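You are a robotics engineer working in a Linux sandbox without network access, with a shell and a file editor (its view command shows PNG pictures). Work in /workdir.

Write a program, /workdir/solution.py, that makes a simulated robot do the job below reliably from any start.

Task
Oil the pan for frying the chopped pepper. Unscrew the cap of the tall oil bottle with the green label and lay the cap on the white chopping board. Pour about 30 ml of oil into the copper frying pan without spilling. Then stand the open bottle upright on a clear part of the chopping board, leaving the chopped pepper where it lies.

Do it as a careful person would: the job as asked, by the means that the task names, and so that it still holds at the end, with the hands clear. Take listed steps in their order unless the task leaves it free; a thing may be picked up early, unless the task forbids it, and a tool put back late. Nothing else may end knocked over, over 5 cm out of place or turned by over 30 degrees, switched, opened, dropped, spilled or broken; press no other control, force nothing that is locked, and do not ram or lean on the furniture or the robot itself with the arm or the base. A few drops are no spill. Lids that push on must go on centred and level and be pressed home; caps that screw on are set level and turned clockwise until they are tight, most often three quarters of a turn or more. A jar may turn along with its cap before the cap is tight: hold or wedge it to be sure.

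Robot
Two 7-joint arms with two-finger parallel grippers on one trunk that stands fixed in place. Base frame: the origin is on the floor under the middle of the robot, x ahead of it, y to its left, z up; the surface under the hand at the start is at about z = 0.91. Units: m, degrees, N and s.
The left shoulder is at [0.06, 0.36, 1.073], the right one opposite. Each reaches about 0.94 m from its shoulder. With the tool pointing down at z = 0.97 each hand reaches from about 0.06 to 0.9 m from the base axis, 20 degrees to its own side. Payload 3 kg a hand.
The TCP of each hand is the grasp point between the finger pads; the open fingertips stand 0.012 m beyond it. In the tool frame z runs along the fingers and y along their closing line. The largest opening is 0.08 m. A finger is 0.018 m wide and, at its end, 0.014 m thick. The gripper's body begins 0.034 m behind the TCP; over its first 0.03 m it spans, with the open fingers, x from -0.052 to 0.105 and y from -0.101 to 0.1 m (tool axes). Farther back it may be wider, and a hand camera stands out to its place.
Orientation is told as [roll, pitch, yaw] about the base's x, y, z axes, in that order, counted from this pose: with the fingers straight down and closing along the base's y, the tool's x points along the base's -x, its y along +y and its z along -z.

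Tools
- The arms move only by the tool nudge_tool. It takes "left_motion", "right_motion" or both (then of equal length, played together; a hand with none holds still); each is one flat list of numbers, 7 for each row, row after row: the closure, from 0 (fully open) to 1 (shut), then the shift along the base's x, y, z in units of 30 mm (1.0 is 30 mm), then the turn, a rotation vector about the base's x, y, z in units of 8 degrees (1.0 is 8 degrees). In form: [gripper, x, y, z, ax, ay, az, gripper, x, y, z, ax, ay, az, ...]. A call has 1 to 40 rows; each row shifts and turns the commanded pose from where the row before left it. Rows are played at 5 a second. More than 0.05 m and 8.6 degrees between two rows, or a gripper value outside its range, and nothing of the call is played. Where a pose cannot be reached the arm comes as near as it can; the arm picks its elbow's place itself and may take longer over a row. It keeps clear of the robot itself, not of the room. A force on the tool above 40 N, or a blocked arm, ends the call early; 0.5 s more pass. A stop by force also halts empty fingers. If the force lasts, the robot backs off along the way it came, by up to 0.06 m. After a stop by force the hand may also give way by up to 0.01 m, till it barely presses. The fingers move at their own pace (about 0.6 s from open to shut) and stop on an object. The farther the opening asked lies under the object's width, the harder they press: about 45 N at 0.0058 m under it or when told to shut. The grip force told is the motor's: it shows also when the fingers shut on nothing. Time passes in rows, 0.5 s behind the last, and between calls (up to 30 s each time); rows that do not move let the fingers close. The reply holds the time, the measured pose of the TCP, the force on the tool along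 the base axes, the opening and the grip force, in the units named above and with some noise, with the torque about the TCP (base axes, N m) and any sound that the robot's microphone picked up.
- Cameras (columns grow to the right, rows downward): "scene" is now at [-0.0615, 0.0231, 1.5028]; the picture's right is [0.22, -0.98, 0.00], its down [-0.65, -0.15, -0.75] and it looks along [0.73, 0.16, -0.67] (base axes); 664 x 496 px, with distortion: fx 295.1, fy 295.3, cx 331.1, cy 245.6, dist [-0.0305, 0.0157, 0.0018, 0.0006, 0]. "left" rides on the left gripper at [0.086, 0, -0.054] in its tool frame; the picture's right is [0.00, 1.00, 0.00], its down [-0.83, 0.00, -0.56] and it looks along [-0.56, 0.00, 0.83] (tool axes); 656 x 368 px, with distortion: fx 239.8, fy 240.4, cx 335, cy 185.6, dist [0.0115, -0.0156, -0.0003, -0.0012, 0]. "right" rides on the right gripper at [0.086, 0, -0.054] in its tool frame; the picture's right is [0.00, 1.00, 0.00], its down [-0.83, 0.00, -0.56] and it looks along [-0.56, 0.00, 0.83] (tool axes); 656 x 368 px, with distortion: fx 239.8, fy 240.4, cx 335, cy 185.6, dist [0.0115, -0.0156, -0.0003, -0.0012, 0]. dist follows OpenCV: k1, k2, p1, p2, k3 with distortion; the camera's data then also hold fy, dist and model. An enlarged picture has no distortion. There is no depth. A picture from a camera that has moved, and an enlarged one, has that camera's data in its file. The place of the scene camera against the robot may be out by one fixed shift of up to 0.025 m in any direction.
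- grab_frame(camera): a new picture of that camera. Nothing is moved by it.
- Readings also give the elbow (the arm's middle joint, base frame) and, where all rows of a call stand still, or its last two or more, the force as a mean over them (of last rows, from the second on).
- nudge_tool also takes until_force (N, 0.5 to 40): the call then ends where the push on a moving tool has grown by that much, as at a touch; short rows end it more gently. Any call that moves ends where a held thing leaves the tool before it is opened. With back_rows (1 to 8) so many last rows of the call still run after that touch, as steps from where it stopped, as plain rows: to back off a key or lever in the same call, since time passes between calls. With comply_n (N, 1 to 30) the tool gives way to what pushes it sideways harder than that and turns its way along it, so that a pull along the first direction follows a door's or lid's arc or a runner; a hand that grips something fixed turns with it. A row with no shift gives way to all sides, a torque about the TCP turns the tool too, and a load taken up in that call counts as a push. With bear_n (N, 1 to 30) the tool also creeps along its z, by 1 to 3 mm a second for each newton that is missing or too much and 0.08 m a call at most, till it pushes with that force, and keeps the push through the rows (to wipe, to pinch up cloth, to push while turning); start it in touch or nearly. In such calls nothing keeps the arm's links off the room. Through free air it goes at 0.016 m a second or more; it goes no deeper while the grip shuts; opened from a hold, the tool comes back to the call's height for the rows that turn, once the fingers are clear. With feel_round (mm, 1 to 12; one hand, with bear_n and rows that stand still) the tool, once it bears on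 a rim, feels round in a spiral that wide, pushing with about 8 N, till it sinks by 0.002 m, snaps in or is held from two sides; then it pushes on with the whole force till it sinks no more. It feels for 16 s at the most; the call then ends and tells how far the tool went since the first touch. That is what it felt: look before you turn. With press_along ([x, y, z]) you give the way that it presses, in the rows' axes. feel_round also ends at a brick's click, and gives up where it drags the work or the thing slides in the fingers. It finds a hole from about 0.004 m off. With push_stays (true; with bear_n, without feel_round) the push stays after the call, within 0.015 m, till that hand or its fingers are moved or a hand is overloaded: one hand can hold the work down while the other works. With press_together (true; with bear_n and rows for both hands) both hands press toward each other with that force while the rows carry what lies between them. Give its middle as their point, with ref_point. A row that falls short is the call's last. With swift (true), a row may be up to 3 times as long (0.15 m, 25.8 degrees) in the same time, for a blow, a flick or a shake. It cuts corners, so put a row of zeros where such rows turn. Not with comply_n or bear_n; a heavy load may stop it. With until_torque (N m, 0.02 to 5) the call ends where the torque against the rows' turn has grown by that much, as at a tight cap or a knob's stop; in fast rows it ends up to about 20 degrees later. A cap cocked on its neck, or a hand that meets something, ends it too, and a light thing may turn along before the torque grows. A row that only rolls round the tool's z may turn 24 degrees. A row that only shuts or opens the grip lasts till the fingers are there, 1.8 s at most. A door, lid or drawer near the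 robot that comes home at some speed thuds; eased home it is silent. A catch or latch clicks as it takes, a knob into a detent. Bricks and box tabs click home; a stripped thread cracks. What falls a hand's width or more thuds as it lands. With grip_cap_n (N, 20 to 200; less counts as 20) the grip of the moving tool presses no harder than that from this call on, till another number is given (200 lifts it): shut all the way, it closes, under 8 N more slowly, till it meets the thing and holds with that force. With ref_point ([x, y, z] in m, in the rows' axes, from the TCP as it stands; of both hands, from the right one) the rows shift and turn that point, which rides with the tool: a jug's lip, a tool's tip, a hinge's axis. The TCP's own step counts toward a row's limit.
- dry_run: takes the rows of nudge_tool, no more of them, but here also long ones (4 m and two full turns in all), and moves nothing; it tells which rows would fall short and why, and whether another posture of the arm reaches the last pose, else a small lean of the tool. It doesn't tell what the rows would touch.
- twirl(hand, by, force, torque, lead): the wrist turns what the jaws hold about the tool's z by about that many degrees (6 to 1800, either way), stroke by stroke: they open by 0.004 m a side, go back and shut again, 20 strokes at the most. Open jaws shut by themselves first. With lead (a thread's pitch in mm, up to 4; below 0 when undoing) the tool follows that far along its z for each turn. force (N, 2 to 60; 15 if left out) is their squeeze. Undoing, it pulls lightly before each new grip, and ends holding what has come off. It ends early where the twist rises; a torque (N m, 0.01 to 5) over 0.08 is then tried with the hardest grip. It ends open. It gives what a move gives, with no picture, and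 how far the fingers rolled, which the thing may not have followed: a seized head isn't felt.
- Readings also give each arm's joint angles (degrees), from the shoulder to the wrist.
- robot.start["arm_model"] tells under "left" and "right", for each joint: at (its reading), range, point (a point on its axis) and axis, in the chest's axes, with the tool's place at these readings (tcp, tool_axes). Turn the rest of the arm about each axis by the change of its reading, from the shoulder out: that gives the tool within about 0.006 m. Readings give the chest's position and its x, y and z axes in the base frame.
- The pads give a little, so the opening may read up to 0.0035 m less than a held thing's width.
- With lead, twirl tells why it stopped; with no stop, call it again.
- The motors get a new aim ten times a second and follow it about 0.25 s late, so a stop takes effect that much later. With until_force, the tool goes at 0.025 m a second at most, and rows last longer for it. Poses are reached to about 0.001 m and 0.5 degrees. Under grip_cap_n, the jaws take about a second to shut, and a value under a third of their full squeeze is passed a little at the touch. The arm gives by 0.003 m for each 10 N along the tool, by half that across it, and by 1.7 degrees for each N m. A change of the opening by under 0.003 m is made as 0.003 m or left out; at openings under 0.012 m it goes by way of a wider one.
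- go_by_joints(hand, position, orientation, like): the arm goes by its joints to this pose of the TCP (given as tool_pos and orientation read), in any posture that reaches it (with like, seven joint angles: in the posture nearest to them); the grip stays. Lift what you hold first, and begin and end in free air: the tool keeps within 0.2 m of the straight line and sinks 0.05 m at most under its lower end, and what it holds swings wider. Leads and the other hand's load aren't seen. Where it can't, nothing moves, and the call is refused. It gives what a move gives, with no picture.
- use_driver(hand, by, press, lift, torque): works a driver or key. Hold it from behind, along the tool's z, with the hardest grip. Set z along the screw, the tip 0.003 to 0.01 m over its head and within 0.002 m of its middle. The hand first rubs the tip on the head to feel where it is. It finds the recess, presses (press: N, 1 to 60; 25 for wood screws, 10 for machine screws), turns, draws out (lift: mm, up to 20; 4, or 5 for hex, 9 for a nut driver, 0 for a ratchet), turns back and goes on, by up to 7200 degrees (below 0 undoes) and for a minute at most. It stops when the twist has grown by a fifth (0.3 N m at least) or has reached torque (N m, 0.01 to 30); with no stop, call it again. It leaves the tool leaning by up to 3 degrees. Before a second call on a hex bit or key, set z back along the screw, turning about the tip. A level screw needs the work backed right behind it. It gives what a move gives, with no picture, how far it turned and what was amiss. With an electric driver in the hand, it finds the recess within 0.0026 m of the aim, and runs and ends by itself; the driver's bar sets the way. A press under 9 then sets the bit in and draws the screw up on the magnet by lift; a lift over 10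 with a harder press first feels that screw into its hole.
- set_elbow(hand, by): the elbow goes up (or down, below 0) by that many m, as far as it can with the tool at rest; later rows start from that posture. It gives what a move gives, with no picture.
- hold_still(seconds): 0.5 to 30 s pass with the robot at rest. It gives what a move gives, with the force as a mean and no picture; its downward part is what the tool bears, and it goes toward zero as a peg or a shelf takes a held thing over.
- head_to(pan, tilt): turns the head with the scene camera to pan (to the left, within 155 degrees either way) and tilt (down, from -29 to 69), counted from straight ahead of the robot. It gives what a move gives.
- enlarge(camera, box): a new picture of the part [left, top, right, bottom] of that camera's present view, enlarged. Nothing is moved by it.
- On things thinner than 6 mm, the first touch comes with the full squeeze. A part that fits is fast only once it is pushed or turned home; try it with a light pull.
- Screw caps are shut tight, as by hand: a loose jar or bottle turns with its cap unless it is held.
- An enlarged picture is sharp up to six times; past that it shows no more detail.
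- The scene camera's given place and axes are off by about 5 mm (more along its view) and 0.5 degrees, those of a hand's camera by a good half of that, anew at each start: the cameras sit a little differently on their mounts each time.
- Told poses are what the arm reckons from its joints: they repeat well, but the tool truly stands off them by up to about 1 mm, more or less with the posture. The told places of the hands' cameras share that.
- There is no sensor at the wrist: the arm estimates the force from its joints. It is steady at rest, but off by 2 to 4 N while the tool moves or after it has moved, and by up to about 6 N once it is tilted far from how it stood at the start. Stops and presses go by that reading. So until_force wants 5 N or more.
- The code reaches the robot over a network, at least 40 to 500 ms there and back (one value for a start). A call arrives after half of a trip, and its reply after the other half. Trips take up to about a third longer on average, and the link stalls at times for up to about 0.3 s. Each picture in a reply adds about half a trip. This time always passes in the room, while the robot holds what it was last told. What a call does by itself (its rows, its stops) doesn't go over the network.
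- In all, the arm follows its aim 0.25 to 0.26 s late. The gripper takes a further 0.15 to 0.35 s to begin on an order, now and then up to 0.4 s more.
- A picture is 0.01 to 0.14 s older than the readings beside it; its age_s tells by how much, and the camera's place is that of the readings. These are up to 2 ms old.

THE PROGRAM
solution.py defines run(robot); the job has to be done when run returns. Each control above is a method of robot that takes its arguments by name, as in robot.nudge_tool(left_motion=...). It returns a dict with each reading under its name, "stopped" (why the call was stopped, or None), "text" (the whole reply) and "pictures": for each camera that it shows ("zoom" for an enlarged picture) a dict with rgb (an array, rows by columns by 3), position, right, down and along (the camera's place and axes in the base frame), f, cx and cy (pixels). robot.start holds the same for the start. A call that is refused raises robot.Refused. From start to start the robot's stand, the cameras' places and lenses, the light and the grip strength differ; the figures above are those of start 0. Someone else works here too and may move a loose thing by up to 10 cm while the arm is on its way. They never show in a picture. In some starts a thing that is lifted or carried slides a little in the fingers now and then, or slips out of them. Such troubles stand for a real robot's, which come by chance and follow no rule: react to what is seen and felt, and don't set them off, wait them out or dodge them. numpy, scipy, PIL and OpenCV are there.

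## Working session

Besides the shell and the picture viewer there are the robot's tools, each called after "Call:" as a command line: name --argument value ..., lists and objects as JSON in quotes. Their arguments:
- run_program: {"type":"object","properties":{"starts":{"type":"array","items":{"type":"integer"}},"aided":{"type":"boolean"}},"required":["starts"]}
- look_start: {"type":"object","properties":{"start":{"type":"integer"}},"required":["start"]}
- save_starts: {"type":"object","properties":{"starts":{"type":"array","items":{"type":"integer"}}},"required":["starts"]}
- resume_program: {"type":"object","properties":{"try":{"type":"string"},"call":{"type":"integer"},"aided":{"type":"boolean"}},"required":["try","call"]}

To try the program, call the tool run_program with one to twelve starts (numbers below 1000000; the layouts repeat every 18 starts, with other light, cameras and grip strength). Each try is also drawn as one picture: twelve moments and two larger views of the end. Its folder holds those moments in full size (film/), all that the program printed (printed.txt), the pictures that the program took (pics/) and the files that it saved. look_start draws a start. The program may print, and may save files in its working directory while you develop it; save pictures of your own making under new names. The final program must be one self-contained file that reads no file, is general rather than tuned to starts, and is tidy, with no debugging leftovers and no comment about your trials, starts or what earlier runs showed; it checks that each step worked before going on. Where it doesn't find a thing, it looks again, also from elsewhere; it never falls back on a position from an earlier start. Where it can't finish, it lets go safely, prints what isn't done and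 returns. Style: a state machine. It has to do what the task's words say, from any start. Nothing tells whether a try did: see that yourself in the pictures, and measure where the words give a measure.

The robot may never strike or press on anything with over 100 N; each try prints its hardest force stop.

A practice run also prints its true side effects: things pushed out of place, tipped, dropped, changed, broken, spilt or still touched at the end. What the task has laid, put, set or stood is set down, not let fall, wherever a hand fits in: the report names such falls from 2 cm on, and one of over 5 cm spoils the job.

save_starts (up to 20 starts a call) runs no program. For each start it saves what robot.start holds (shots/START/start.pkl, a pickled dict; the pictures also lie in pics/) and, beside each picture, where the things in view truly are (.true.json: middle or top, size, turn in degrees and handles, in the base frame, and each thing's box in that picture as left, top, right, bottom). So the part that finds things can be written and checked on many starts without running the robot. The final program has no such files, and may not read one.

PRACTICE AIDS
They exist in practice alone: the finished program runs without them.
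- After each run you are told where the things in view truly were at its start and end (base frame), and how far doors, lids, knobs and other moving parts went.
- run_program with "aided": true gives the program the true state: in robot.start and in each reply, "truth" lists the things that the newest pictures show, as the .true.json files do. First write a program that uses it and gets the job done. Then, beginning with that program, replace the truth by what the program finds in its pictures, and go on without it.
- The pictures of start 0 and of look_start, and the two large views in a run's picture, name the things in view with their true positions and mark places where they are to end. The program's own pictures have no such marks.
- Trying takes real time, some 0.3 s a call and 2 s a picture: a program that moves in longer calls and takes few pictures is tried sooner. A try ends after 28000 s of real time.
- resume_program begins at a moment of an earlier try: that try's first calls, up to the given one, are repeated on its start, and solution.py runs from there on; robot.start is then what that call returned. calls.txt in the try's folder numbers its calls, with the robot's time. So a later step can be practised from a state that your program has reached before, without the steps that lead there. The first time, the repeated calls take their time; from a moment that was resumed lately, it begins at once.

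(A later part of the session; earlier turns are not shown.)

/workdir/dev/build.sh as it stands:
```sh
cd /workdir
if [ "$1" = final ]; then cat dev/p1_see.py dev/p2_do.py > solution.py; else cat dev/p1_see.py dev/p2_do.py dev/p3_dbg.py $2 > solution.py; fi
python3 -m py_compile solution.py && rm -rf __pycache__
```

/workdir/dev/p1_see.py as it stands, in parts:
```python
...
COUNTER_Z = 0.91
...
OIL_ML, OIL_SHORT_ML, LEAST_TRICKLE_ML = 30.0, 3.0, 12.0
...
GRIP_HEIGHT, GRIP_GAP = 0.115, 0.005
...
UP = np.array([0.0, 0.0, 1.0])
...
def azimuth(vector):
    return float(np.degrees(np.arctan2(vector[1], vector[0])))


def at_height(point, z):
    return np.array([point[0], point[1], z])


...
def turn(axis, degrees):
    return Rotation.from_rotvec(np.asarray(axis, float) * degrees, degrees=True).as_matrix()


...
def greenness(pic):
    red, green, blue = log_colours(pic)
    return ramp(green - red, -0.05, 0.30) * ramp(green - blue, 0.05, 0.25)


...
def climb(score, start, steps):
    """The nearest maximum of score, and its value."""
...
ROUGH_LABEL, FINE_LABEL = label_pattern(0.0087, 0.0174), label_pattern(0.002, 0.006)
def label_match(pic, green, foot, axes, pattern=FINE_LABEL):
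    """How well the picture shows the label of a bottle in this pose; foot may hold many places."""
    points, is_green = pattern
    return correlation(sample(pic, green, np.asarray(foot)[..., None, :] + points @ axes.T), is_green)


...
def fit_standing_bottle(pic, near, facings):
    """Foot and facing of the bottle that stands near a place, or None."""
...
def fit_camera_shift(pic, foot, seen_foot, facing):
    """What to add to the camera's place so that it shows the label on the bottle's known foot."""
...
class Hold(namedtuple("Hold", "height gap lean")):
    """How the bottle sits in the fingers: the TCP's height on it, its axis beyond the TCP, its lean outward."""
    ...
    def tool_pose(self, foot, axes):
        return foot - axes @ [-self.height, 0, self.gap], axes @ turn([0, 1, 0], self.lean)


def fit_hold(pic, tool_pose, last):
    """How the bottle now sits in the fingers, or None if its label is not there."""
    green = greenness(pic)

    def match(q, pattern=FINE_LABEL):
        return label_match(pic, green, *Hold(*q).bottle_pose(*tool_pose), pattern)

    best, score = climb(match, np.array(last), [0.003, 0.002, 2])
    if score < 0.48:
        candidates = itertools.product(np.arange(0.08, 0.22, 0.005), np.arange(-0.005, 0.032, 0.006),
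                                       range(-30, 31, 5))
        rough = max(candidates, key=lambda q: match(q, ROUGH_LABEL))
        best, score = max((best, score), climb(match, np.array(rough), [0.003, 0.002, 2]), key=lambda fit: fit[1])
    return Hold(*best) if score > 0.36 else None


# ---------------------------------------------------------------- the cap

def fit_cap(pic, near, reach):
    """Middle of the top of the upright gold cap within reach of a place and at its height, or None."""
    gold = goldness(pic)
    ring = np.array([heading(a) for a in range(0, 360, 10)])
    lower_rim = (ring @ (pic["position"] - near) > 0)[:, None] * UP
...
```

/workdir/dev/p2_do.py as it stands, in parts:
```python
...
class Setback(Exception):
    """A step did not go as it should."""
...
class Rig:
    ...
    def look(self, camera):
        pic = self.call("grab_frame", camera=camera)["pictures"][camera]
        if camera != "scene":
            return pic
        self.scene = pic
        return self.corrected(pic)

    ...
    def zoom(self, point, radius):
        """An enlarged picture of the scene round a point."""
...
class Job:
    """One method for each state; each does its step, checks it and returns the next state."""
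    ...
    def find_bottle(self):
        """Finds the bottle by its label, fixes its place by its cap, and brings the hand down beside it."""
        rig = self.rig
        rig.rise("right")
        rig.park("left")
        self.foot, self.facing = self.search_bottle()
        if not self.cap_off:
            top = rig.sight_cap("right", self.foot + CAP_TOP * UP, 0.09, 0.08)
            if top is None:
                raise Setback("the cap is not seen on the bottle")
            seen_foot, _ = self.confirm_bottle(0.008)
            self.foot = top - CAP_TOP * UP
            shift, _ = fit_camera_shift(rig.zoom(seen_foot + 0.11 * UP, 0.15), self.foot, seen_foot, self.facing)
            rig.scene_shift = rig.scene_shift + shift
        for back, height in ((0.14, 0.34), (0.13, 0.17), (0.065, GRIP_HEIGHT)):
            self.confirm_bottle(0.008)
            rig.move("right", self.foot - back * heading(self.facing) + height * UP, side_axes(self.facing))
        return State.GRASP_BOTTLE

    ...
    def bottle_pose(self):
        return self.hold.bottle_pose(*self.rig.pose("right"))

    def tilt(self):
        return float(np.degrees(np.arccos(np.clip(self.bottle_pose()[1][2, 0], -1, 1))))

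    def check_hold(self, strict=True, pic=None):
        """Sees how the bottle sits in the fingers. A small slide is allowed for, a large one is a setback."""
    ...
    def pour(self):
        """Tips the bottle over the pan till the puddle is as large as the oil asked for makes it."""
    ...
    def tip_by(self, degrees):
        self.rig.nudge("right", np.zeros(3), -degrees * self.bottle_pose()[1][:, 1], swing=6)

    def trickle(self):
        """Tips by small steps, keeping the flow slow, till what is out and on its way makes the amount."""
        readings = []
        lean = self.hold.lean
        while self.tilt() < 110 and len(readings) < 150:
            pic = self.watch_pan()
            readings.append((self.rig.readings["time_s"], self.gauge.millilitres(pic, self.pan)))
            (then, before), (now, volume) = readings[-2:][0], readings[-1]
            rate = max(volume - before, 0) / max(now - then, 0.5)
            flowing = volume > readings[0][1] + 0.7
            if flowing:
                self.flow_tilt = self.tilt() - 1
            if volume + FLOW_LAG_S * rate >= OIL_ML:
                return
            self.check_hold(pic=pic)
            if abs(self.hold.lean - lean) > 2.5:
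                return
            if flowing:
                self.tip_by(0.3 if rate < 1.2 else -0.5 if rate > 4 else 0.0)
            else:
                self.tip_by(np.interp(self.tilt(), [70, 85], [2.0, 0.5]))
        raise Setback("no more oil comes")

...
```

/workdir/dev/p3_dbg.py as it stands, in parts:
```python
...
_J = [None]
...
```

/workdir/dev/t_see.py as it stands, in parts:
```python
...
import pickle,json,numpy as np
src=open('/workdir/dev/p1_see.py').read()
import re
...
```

```bash
cd /workdir; python3 - <<'EOF'
s=open('dev/p2_do.py').read()
old=s[s.index("            flowing = volume > readings[0][1] + 0.7"):s.index('        raise Setback("no more oil comes")')]
new='''            flowing = rate > 0.3
            if flowing:
                self.flow_tilt = self.tilt() - 1
            if volume + FLOW_LAG_S * rate >= OIL_ML:
                return
            self.check_hold(pic=pic)
            if abs(self.hold.lean - lean) > 2.5:
                return
            if flowing:
                self.tip_by(-0.5 if rate > 4 else 0.0)
            else:
                self.tip_by(np.interp(self.tilt(), [70, 85], [2.0, 0.5]))
'''
s=s.replace(old,new)
s=s.replace("""            rig.scene_shift = rig.scene_shift + shift
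""","""            if np.linalg.norm(rig.scene_shift + shift) > 0.06:
                raise Setback("the cap is not seen over the label")
            rig.scene_shift = rig.scene_shift + shift
""")
open('dev/p2_do.py','w').write(s)
EOF
cat > dev/x_res.py <<'EOF'

FLOW_LAG_S = 4.5; LEAST_TRICKLE_ML = 16
def run(robot):
    robot.start["pictures"] = dict(robot.start.get("pictures") or {}, scene=None)
    job = Job(robot); _J[0] = job; rig = job.rig; rig.closure["right"] = 1.0; rig.look("scene")
    job.hold = Hold(GRIP_HEIGHT, GRIP_GAP, 0.0); job.cap_off = job.cap_laid = True
    foot, ax = job.bottle_pose(); job.foot = at_height(foot, COUNTER_Z)
    sf, fa = fit_standing_bottle(rig.zoom(foot + .11 * UP, .15), foot, [azimuth(ax[:, 2])])
    sh, _ = fit_camera_shift(rig.zoom(foot + .11 * UP, .15), foot, sf, fa); rig.scene_shift = sh; print(sh)
    try: job.pour()
    finally: print(" ".join(_V))
EOF
sh dev/build.sh dev dev/x_res.py
```

```text
(no output)
```

Call:
resume_program --try "013_start13" --call 66

```text
start 13: the program ran to its end; ended at 193 s after 134 calls; force stops 0; side effects: oil is still touched; picture: runs/032_start13/film.png
truly, at the start (base frame, m): olive oil bottle middle [0.525, -0.1, 1.054], turned -90.0 degrees; frying pan middle [0.505, 0.397, 0.953], turned -90.0 degrees; chopping board top [0.81, -0.02, 0.919], turned -88.0 degrees; lid middle [0.525, -0.1, 1.191], turned -90.0 degrees
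truly, at the end (base frame, m): olive oil bottle middle [0.609, 0.084, 1.074], turned -66.0 degrees; frying pan middle [0.505, 0.397, 0.953], turned -90.0 degrees; chopping board top [0.81, -0.02, 0.919], turned -88.0 degrees; lid middle [0.723, 0.123, 0.929], turned -121.0 degrees; chopping board middle [0.81, 0.0, 0.914], turned -88.0 degrees; top drawer unit drawer middle [0.591, -0.069, 0.785], slid to 0.0 (shut 0.0, open 0.475); whole jalapeno middle [0.974, -0.059, 0.922], turned -92.0 degrees; second drawer unit drawer middle [0.591, -0.069, 0.64], slid to 0.0 (shut 0.0, open 0.475)
truly, parts that move: top drawer unit drawer slides from 0 (shut) to 475 (open) mm: 0 at the start, 0 to 0 on the way, 0 at the end; second drawer unit drawer slides from 0 (shut) to 475 (open) mm: 0 at the start, 0 to 0 on the way, 0 at the end
[-0.006 -0.014 -0.011]
90.7:0.5 90.7:5.1 90.1:8.5 89.6:11.1 89.6:12.6 89.6:14.4 89.6:15.1 89.6:15.2 90.1:15.6 90.1:16.5 90.1:17.0 90.1:17.7 90.1:18.7 90.1:19.5 90.1:20.6 90.1:21.6 90.1:22.7 90.1:23.6 90.1:24.5 90.1:25.5 78.0:28.2
```

Call:
resume_program --try "013_start1" --call 66

```text
start 1: the program ran to its end; ended at 212 s after 116 calls; force stops 0; side effects: oil is still touched; picture: runs/033_start1/film.png
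truly, at the start (base frame, m): olive oil bottle middle [0.525, -0.1, 1.054], turned -90.0 degrees; frying pan middle [0.505, 0.397, 0.953], turned -90.0 degrees; chopping board top [0.81, -0.02, 0.919], turned -88.0 degrees; lid middle [0.525, -0.1, 1.191], turned -90.0 degrees
truly, at the end (base frame, m): olive oil bottle middle [0.609, 0.082, 1.076], turned -66.0 degrees; frying pan middle [0.505, 0.397, 0.953], turned -90.0 degrees; chopping board top [0.81, -0.02, 0.919], turned -88.0 degrees; lid middle [0.729, 0.12, 0.929], turned -118.0 degrees; chopping board middle [0.81, 0.0, 0.914], turned -88.0 degrees; top drawer unit drawer middle [0.591, -0.07, 0.785], slid to 0.0 (shut 0.0, open 0.475); whole jalapeno middle [0.974, -0.059, 0.922], turned -92.0 degrees; second drawer unit drawer middle [0.591, -0.07, 0.64], slid to 0.0 (shut 0.0, open 0.475)
truly, parts that move: top drawer unit drawer slides from 0 (shut) to 475 (open) mm: 0 at the start, 0 to 0 on the way, 0 at the end; second drawer unit drawer slides from 0 (shut) to 475 (open) mm: 0 at the start, 0 to 0 on the way, 0 at the end
[-0.017 -0.007 -0.01 ]
89.8:0.6 89.7:3.8 89.7:7.0 89.7:9.5 89.7:12.8 89.7:15.6 89.7:17.9 89.7:20.0 89.7:22.6 77.8:26.5 76.9:29.3
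```

```bash
cd /workdir; sh dev/build.sh dev; tail -3 solution.py; grep -n "FLOW_LAG_S\|OIL_FILM =" solution.py
```

```text
    try: _run(robot)
    finally:
        print(" ".join(_V)); _pk.dump(_LOG, open("log.pkl", "wb"))
24:OIL_FILM = 0.0023
28:FLOW_LAG_S = 2.3
881:            if volume + FLOW_LAG_S * rate >= OIL_ML:
```

Call:
run_program --starts '[20,21,22,23,24,25,26,27]'

```text
start 20: the program ran to its end; ended at 272 s after 234 calls; force stops 0; side effects: none; picture: runs/034_start20/film.png
truly, at the start (base frame, m): olive oil bottle middle [0.575, -0.15, 1.054], turned -90.0 degrees; frying pan middle [0.555, 0.347, 0.953], turned -90.0 degrees; chopping board top [0.86, -0.07, 0.919], turned -88.0 degrees; lid middle [0.575, -0.15, 1.191], turned -90.0 degrees
truly, at the end (base frame, m): olive oil bottle middle [0.78, -0.015, 1.063], turned -107.0 degrees; frying pan middle [0.555, 0.347, 0.953], turned -90.0 degrees; chopping board top [0.86, -0.07, 0.919], turned -88.0 degrees
truly, parts that move: top drawer unit drawer slides from 0 (shut) to 475 (open) mm: 0 at the start, 0 to 0 on the way, 0 at the end; second drawer unit drawer slides from 0 (shut) to 475 (open) mm: 0 at the start, 0 to 0 on the way, 0 at the end
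Done: about 34 ml of oil are in the pan; cap and bottle are on the board.
91.1:1.7 91.1:5.9 91.1:9.5 91.1:13.1 91.1:16.4 91.1:19.8 91.1:22.5 91.1:24.9 91.1:27.6 79.1:33.8

start 21: the program ran to its end; ended at 300 s after 232 calls; force stops 0; side effects: none; picture: runs/034_start21/film.png
truly, at the start (base frame, m): olive oil bottle middle [0.525, -0.15, 1.054], turned -90.0 degrees; frying pan middle [0.505, 0.347, 0.953], turned -90.0 degrees; chopping board top [0.81, -0.07, 0.919], turned -88.0 degrees; lid middle [0.525, -0.15, 1.191], turned -90.0 degrees
truly, at the end (base frame, m): olive oil bottle middle [0.738, -0.016, 1.063], turned -107.0 degrees; frying pan middle [0.505, 0.347, 0.953], turned -90.0 degrees; chopping board top [0.81, -0.07, 0.919], turned -88.0 degrees
truly, parts that move: top drawer unit drawer slides from 0 (shut) to 475 (open) mm: 0 at the start, 0 to 0 on the way, 0 at the end; second drawer unit drawer slides from 0 (shut) to 475 (open) mm: 0 at the start, 0 to 0 on the way, 0 at the end
Done: about 31 ml of oil are in the pan; cap and bottle are on the board.
92.1:0.7 92.1:6.0 92.1:10.7 92.1:15.2 92.1:18.8 92.1:22.7 92.1:25.9 80.2:31.2

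start 22: the program ran to its end; ended at 250 s after 227 calls; force stops 0; side effects: none; picture: runs/034_start22/film.png
truly, at the start (base frame, m): olive oil bottle middle [0.525, -0.1, 1.054], turned -90.0 degrees; frying pan middle [0.505, 0.397, 0.953], turned -90.0 degrees; chopping board top [0.81, -0.02, 0.919], turned -88.0 degrees; lid middle [0.525, -0.1, 1.191], turned -90.0 degrees
truly, at the end (base frame, m): olive oil bottle middle [0.731, 0.035, 1.063], turned -107.0 degrees; frying pan middle [0.505, 0.397, 0.953], turned -90.0 degrees; chopping board top [0.81, -0.02, 0.919], turned -88.0 degrees; front left burner cap middle [0.5, -0.598, 0.935], turned -90.0 degrees
truly, parts that move: top drawer unit drawer slides from 0 (shut) to 475 (open) mm: 0 at the start, 0 to 0 on the way, 0 at the end
Done: about 30 ml of oil are in the pan; cap and bottle are on the board.
90.9:2.2 90.8:5.2 90.8:8.4 90.8:11.1 90.8:13.7 90.8:16.1 90.8:18.2 90.8:20.7 90.8:22.6 90.8:24.3 90.8:26.4 79.0:30.4

start 23: the program ran to its end; ended at 257 s after 246 calls; force stops 0; side effects: none; picture: runs/034_start23/film.png
truly, at the start (base frame, m): olive oil bottle middle [0.575, -0.15, 1.054], turned -90.0 degrees; frying pan middle [0.555, 0.347, 0.953], turned -90.0 degrees; chopping board top [0.86, -0.07, 0.919], turned -88.0 degrees; lid middle [0.575, -0.15, 1.191], turned -90.0 degrees
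truly, at the end (base frame, m): olive oil bottle middle [0.787, -0.012, 1.063], turned -107.0 degrees; frying pan middle [0.555, 0.347, 0.953], turned -90.0 degrees; chopping board top [0.86, -0.07, 0.919], turned -88.0 degrees
truly, parts that move: top drawer unit drawer slides from 0 (shut) to 475 (open) mm: 0 at the start, 0 to 0 on the way, 0 at the end
Done: about 30 ml of oil are in the pan; cap and bottle are on the board.
91.4:1.6 91.3:5.5 90.8:8.8 90.9:11.4 90.9:13.6 90.9:15.3 90.9:16.9 90.9:18.8 90.9:20.4 90.9:22.0 90.9:23.2 90.9:24.3 90.9:25.4 90.9:26.5 90.9:27.7 78.9:30.3

start 24: the program ran to its end; ended at 292 s after 226 calls; force stops 0; side effects: none; picture: runs/034_start24/film.png
truly, at the start (base frame, m): olive oil bottle middle [0.525, -0.15, 1.054], turned -90.0 degrees; frying pan middle [0.505, 0.347, 0.953], turned -90.0 degrees; chopping board top [0.81, -0.07, 0.919], turned -88.0 degrees; lid middle [0.525, -0.15, 1.191], turned -90.0 degrees
truly, at the end (base frame, m): olive oil bottle middle [0.728, -0.017, 1.063], turned -106.0 degrees; frying pan middle [0.505, 0.347, 0.953], turned -90.0 degrees; chopping board top [0.81, -0.07, 0.919], turned -88.0 degrees
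truly, parts that move: top drawer unit drawer slides from 0 (shut) to 475 (open) mm: 0 at the start, 0 to 0 on the way, 0 at the end
Done: about 31 ml of oil are in the pan; cap and bottle are on the board.
90.9:4.3 90.8:10.0 90.3:15.1 90.4:18.9 90.4:21.9 90.4:24.6 90.4:26.9 78.2:31.1

start 25: the program ran to its end; ended at 243 s after 227 calls; force stops 0; side effects: none; picture: runs/034_start25/film.png
truly, at the start (base frame, m): olive oil bottle middle [0.525, -0.1, 1.054], turned -90.0 degrees; frying pan middle [0.505, 0.397, 0.953], turned -90.0 degrees; chopping board top [0.81, -0.02, 0.919], turned -88.0 degrees; lid middle [0.525, -0.1, 1.191], turned -90.0 degrees
truly, at the end (base frame, m): olive oil bottle middle [0.728, 0.04, 1.063], turned -107.0 degrees; frying pan middle [0.505, 0.397, 0.953], turned -90.0 degrees; chopping board top [0.81, -0.02, 0.919], turned -88.0 degrees; front left burner cap middle [0.5, -0.598, 0.935], turned -90.0 degrees
truly, parts that move: top drawer unit drawer slides from 0 (shut) to 475 (open) mm: 0 at the start, 0 to 0 on the way, 0 at the end
Done: about 31 ml of oil are in the pan; cap and bottle are on the board.
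90.8:0.8 90.7:3.9 90.7:6.7 90.7:9.4 90.7:12.0 90.7:14.4 90.7:16.7 90.7:18.6 90.7:21.0 90.7:22.8 90.7:24.7 90.7:26.5 78.9:31.1

start 26: the program ran to its end; ended at 115 s after 107 calls; force stops 0; side effects: oil is still touched; picture: runs/034_start26/film.png
truly, at the start (base frame, m): olive oil bottle middle [0.575, -0.15, 1.054], turned -90.0 degrees; frying pan middle [0.555, 0.347, 0.953], turned -90.0 degrees; chopping board top [0.86, -0.07, 0.919], turned -88.0 degrees; lid middle [0.575, -0.15, 1.191], turned -90.0 degrees
truly, at the end (base frame, m): olive oil bottle middle [0.575, -0.25, 1.28], turned -90.0 degrees; frying pan middle [0.555, 0.347, 0.953], turned -90.0 degrees; chopping board top [0.86, -0.07, 0.919], turned -88.0 degrees; lid middle [0.576, -0.249, 1.418], turned -90.0 degrees; jalapeno piece middle [0.815, -0.138, 0.922], turned -91.0 degrees; jalapeno piece middle [0.812, -0.13, 0.923], turned -91.0 degrees; jalapeno piece middle [0.811, -0.126, 0.921], turned -91.0 degrees; jalapeno piece middle [0.806, -0.118, 0.922], turned -93.0 degrees; jalapeno piece middle [0.806, -0.11, 0.922], turned -85.0 degrees; jalapeno piece middle [0.822, -0.111, 0.928], turned -113.0 degrees; jalapeno piece middle [0.815, -0.113, 0.922], turned -89.0 degrees; jalapeno piece middle [0.824, -0.12, 0.926], turned -82.0 degrees; jalapeno piece middle [0.832, -0.145, 0.921], turned -98.0 degrees; jalapeno piece middle [0.816, -0.096, 0.928], turned -124.0 degrees; jalapeno piece middle [0.822, -0.118, 0.921], turned -93.0 degrees; jalapeno piece middle [0.833, -0.114, 0.932], turned -88.0 degrees
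truly, parts that move: top drawer unit drawer slides from 0 (shut) to 475 (open) mm: 0 at the start, 0 to 0 on the way, 0 at the end
at call 42 UNSCREW_CAP: what the right hand holds did not land where it should.
at call 54 UNSCREW_CAP: what the right hand holds did not land where it should.
at call 66 UNSCREW_CAP: what the right hand holds did not land where it should.
at call 78 UNSCREW_CAP: what the right hand holds did not land where it should.
at call 90 UNSCREW_CAP: what the right hand holds did not land where it should.
While letting go: what the right hand holds did not land where it should.
Not done: unscrewing the cap; laying the cap on the board; pouring 30 ml (about 0 ml are in the pan); standing the bottle on the board.

start 27: the program ran to its end; ended at 304 s after 230 calls; force stops 0; side effects: none; picture: runs/034_start27/film.png
truly, at the start (base frame, m): olive oil bottle middle [0.525, -0.15, 1.054], turned -90.0 degrees; frying pan middle [0.505, 0.347, 0.953], turned -90.0 degrees; chopping board top [0.81, -0.07, 0.919], turned -88.0 degrees; lid middle [0.525, -0.15, 1.191], turned -90.0 degrees
truly, at the end (base frame, m): olive oil bottle middle [0.738, -0.015, 1.063], turned -105.0 degrees; frying pan middle [0.505, 0.347, 0.953], turned -90.0 degrees; chopping board top [0.81, -0.07, 0.919], turned -88.0 degrees
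truly, parts that move: top drawer unit drawer slides from 0 (shut) to 475 (open) mm: 0 at the start, 0 to 0 on the way, 0 at the end; second drawer unit drawer slides from 0 (shut) to 475 (open) mm: 0 at the start, 0 to 0 on the way, 0 at the end
Done: about 33 ml of oil are in the pan; cap and bottle are on the board.
90.7:3.8 90.6:9.6 90.1:14.6 90.2:18.5 90.2:20.9 90.2:22.7 90.2:24.5 90.2:26.3 90.2:28.3 78.3:32.5
```

```bash
cd /workdir; cat dev/tr.sh; sh dev/tr.sh 034_start26 0 56 | cut -c1-220
```

```text
# usage: tr.sh run from to
awk -v a=$2 -v b=$3 '{n=($1=="STATE")?$3:$1; if(n+0>0) c=n+0; if(c>=a&&c<=b) print}' /workdir/runs/$1/trace.txt | sed 's/nudge_tool/n/; s/ q \[[^]]*\]//' | cut -c1-150
STATE find_bottle 0
1 n 3.5 l [0.3597, 0.4997, 1.3298] [-0.1, 0.0, 0.0] F [0.6, 0.0, -0.5] w 0.08 
2 head_to 4.7 r [0.4456, -0.1905, 1.3916] [-0.1, -0.2, 0.3] F [-0.7, -1.0, 0.2] w 0.08 
    3 spot_bottle -> [ 0.618 -0.15   0.91 ] s0.00
    4 fit_standing_bottle -> ([ 0.613 -0.155  0.91 ], 87.272) s0.48
5 n 8.0 r [0.6126, -0.1546, 1.2907] [0.2, 0.0, 39.9] F [-0.1, -1.0, -2.3] w 0.08 
    6 fit_cap -> [ 0.571 -0.153  1.201] s0.77
7 n 9.4 r [0.5707, -0.154, 1.2914] [0.1, -0.1, 39.8] F [0.9, 0.7, -1.0] w 0.08 
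    8 fit_cap -> [ 0.57  -0.154  1.201] s0.79
9 n 14.0 r [0.5712, -0.1538, 1.2914] [-0.3, 0.1, -59.7] F [0.0, -2.5, 0.0] w 0.08 
    10 fit_cap -> [ 0.572 -0.145  1.201] s0.75
    11 fit_standing_bottle -> ([ 0.613 -0.155  0.91 ], 87.341) s0.76
    12 fit_camera_shift -> ([-0.012 -0.003 -0.019], 90.373) s0.82
    13 fit_standing_bottle -> ([ 0.575 -0.15   0.91 ], 90.433) s0.82
14 n 19.4 r [0.5684, -0.2905, 1.2493] [52.5, 89.8, -40.1] F [3.3, 2.6, -1.9] w 0.08 
    15 fit_standing_bottle -> ([ 0.575 -0.15   0.91 ], 90.587) s0.82
16 n 22.1 r [0.5678, -0.2801, 1.0803] [-142.2, 89.7, 125.3] F [3.3, 1.4, -1.6] w 0.08 
    17 fit_standing_bottle -> ([ 0.575 -0.15   0.91 ], 90.308) s0.82
18 n 24.3 r [0.5721, -0.2154, 1.0253] [-31.1, 89.9, -124.0] F [2.3, 1.6, -2.6] w 0.08 
STATE grasp_bottle 19
    20 fit_standing_bottle -> ([ 0.575 -0.15   0.91 ], 90.433) s0.82
21 n 25.9 r [0.5749, -0.2152, 1.0246] [3.0, 89.7, -86.8] F [1.9, 3.1, -2.3] w 0.08 
22 n 29.9 r [0.5744, -0.1546, 1.0244] [-141.6, 90.0, 128.9] F [2.1, 3.3, -0.1] w 0.08 
    23 fit_standing_bottle -> ([ 0.575 -0.15   0.91 ], 90.795) s0.78
24 n 32.4 r [0.5742, -0.1546, 1.0246] [173.6, 90.0, 84.1] F [1.9, 3.6, -0.1] w 0.0615 
    25 fit_hold -> (0.114, 0.005, -0.362) s0.79
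STATE unscrew_cap 25
    27 fit_pan -> [0.556 0.25  0.958] s0.79
    28 fit_pan -> [0.562 0.252 0.958] s0.79
    28 fit_board -> ([ 0.872 -0.049  0.919], 1.750) s0.40
29 n 35.2 r [0.574, -0.1547, 1.0435] [132.0, 90.0, 42.6] F [1.7, 3.5, -0.8] w 0.0612 
    30 fit_hold -> (0.114, 0.005, 0.306) s0.51
31 n 37.4 r [0.562, -0.132, 1.0436] [60.1, 89.7, -29.4] F [3.0, -0.2, -1.9] w 0.0615 
    32 fit_hold -> (0.114, 0.004, -0.318) s0.52
33 n 39.6 r [0.5481, -0.1088, 1.0434] [119.0, 89.7, 29.4] F [3.2, -0.3, 0.6] w 0.0615 
    34 fit_hold -> (0.112, 0.005, -0.066) s0.52
35 n 41.9 r [0.5347, -0.0848, 1.0435] [115.2, 89.8, 25.6] F [4.3, -0.7, 1.5] w 0.0615 
    36 fit_hold -> (0.113, 0.005, 0.012) s0.52
37 n 43.6 r [0.5347, -0.0847, 1.0435] [117.9, 89.8, 28.3] F [3.2, 1.8, -0.9] w 0.0615 stopped in row 4 (right hand): the force on the tool changed by 
38 n 44.5 r [0.5345, -0.0846, 1.0456] [-83.4, 89.7, -172.9] F [2.7, 2.2, -7.6] w 0.0615 
39 n 46.2 r [0.5348, -0.0847, 1.0434] [-131.8, 89.9, 138.6] F [2.5, 1.8, -2.9] w 0.0615 stopped in row 5 (right hand): the force on the tool changed b
40 n 47.1 r [0.5347, -0.0849, 1.046] [-84.7, 89.8, -174.3] F [4.0, 3.1, -8.8] w 0.0615 
41 n 48.9 r [0.5347, -0.0848, 1.0435] [-129.8, 89.9, 140.6] F [3.3, 2.3, -2.5] w 0.0615 stopped in row 5 (right hand): the force on the tool changed b
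42 n 49.8 r [0.5349, -0.0848, 1.0459] [-84.9, 89.8, -174.5] F [3.8, 2.4, -8.9] w 0.0615 
SETBACK what the right hand holds did not land where it should
STATE recover 42
    43 fit_hold -> (0.112, 0.005, 0.075) s0.52
STATE unscrew_cap 43
    45 fit_pan -> [0.556 0.25  0.958] s0.52
    46 fit_pan -> [0.562 0.252 0.958] s0.52
    46 fit_board -> ([ 0.872 -0.049  0.919], 1.148) s0.38
47 n 52.3 r [0.5344, -0.0844, 1.0438] [-102.4, 89.8, 168.1] F [5.1, 1.5, -7.3] w 0.0615 
    48 fit_hold -> (0.112, 0.005, 0.100) s0.52
49 n 54.2 r [0.5342, -0.0847, 1.0434] [-151.2, 89.9, 119.2] F [4.2, 1.9, -3.4] w 0.0615 stopped in row 5 (right hand): the force on the tool changed b
50 n 55.1 r [0.5345, -0.0849, 1.046] [-83.3, 89.8, -172.9] F [2.8, 2.9, -9.2] w 0.0615 
51 n 56.9 r [0.5342, -0.0849, 1.0435] [-141.0, 89.9, 129.5] F [3.3, 2.6, -3.9] w 0.0615 stopped in row 5 (right hand): the force on the tool changed b
52 n 57.8 r [0.5343, -0.0851, 1.0461] [-84.2, 89.8, -173.8] F [3.6, 2.4, -7.8] w 0.0615 
53 n 59.6 r [0.5343, -0.0852, 1.0436] [-146.3, 89.9, 124.2] F [3.4, 2.8, -2.6] w 0.0615 stopped in row 5 (right hand): the force on the tool changed b
54 n 60.5 r [0.5342, -0.0851, 1.0461] [-83.2, 89.8, -172.7] F [4.5, 3.8, -8.5] w 0.0615 
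SETBACK what the right hand holds did not land where it should
STATE recover 54
    55 fit_hold -> (0.114, 0.005, 0.106) s0.52
STATE unscrew_cap 55
```

View /workdir/runs/034_start26/film.png

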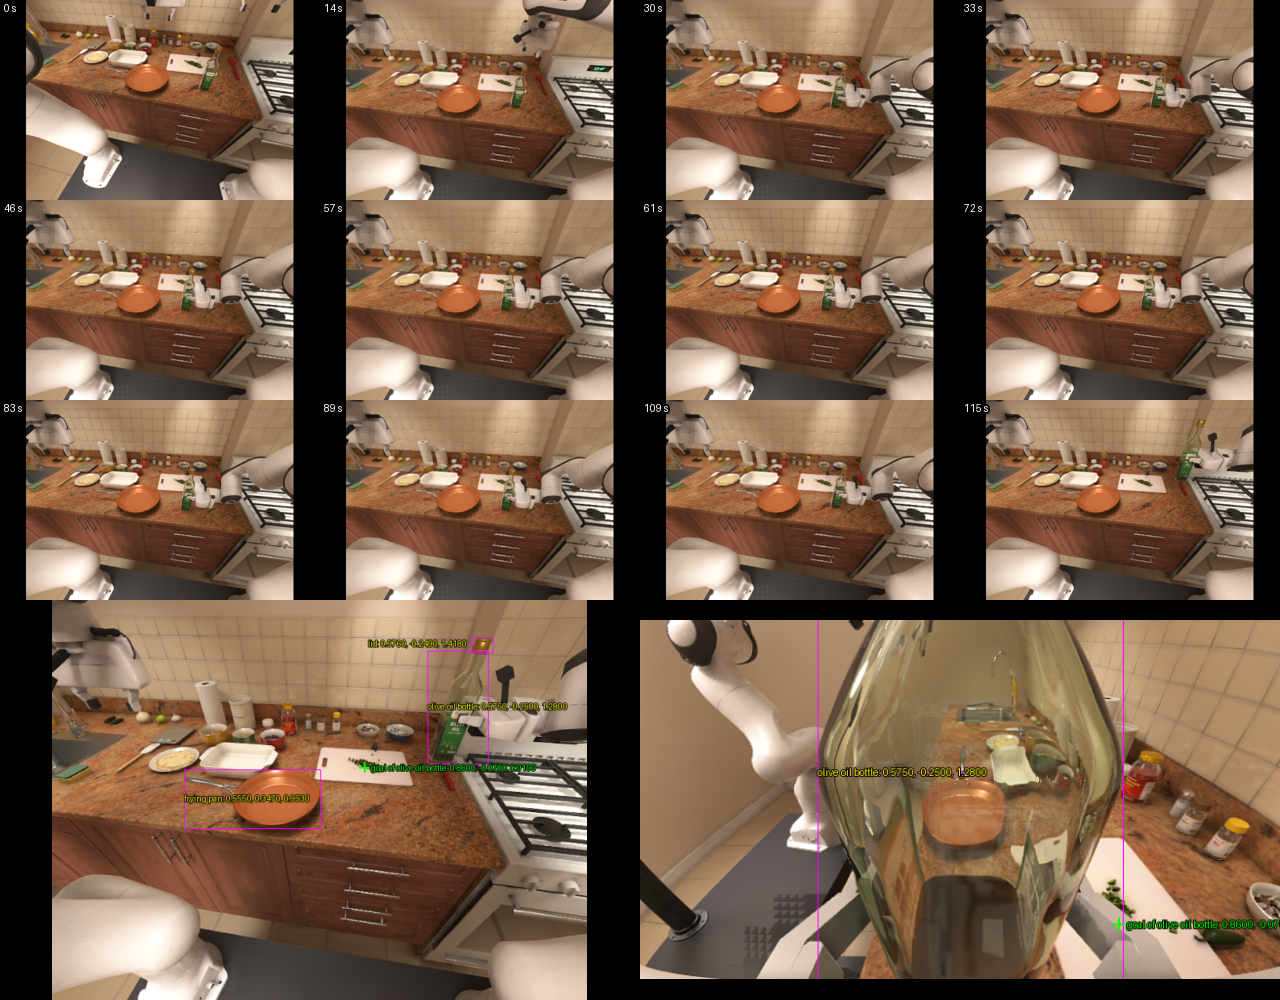

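```bash
cd /workdir; python3 - <<'EOF'
s=open('dev/p1_see.py').read()
old=s[s.index("def fit_hold("):s.index("# ---------------------------------------------------------------- the cap")]
new='''def fit_hold(pic, tool_pose, last):
    """How the bottle now sits in the fingers, or None if its label is not there."""
    green = greenness(pic)
    seats = np.array(list(itertools.product(np.arange(0.07, 0.23, 0.005), [0], np.arange(-0.013, 0.036, 0.006))))

    def rough(lean):
        axes = tool_pose[1] @ turn([0, -1, 0], lean)
        scores = label_match(pic, green, tool_pose[0] + (seats * [-1, 0, 1]) @ axes.T, axes, ROUGH_LABEL)
        return scores.max(), *seats[np.argmax(scores), ::2], lean

    def fine(start):
        return climb(lambda q: label_match(pic, green, *Hold(*q).bottle_pose(*tool_pose)), np.array(start),
                     [0.003, 0.002, 2])

    near, near_score = fine(last)
    far, far_score = fine(max(map(rough, range(-40, 41, 5)))[1:])
    if max(near_score, far_score) < 0.36:
        return None
    return Hold(*(far if far_score > near_score + 0.04 else near))


'''
s=s.replace(old,new)
open('dev/p1_see.py','w').write(s)
EOF
cat dev/t_see.py | head -30; ls runs/034_start26/pics | head -8; cat runs/034_start26/pics/$(ls runs/034_start26/pics | grep zoom.json | head -1); head -32 runs/034_start26/calls.txt | tail -8
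```

```text
import sys,time,glob; sys.path.insert(0,'/workdir/dev')
import pickle,json,numpy as np
src=open('/workdir/dev/p1_see.py').read()
import re
src=re.sub(r'    return (.*) if (score|scores\.max\(\)) > ',r'    SC.append(\2)\n    return \1 if \2 > ',src).replace('    if score < 0.45:','    SC.append(score)\n    if score < 0.45:')
SC=[]; DBG=[]; exec(src)
np.set_printoptions(precision=1,suppress=True,linewidth=200)
def stats(n,a):
    a=np.array(a,float); print(n,len(a),'mean',a.mean(0),'sd',a.std(0),'min',a.min(0),'max',a.max(0))
def shots():
    for s in range(38):
        d=pickle.load(open(f'/workdir/shots/{s}/start.pkl','rb')); T={t['name']:t for t in json.load(open(f'/workdir/shots/{s}/pics/000_scene.true.json'))['things']}
        yield s,d['pictures'],T
def logs(pat='0[01][09]_start*'):
    for f in sorted(glob.glob(f'/workdir/runs/{pat}/log.pkl')):
        L=pickle.load(open(f,'rb')); yield f.split('/')[3],L,{e['tag']:e for e in L}
000_left.json
000_left.png
000_right.json
000_right.png
000_scene.json
000_scene.png
003_scene.json
003_scene.png
{"position": [-0.0581, 0.015, 1.506], "right": [0.1407, -0.9901, 0.0], "down": [-0.6356, -0.0903, -0.7667], "along": [0.7591, 0.1078, -0.642], "f": 1317.7, "cx": -89.0, "cy": 320.3, "age_s": 0.033}25 32.6 s enlarge
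26 33.0 s grab_frame
27 33.2 s grab_frame
28 33.7 s enlarge
29 35.2 s nudge_tool
30 35.4 s enlarge
31 37.4 s nudge_tool
32 37.6 s enlarge
```

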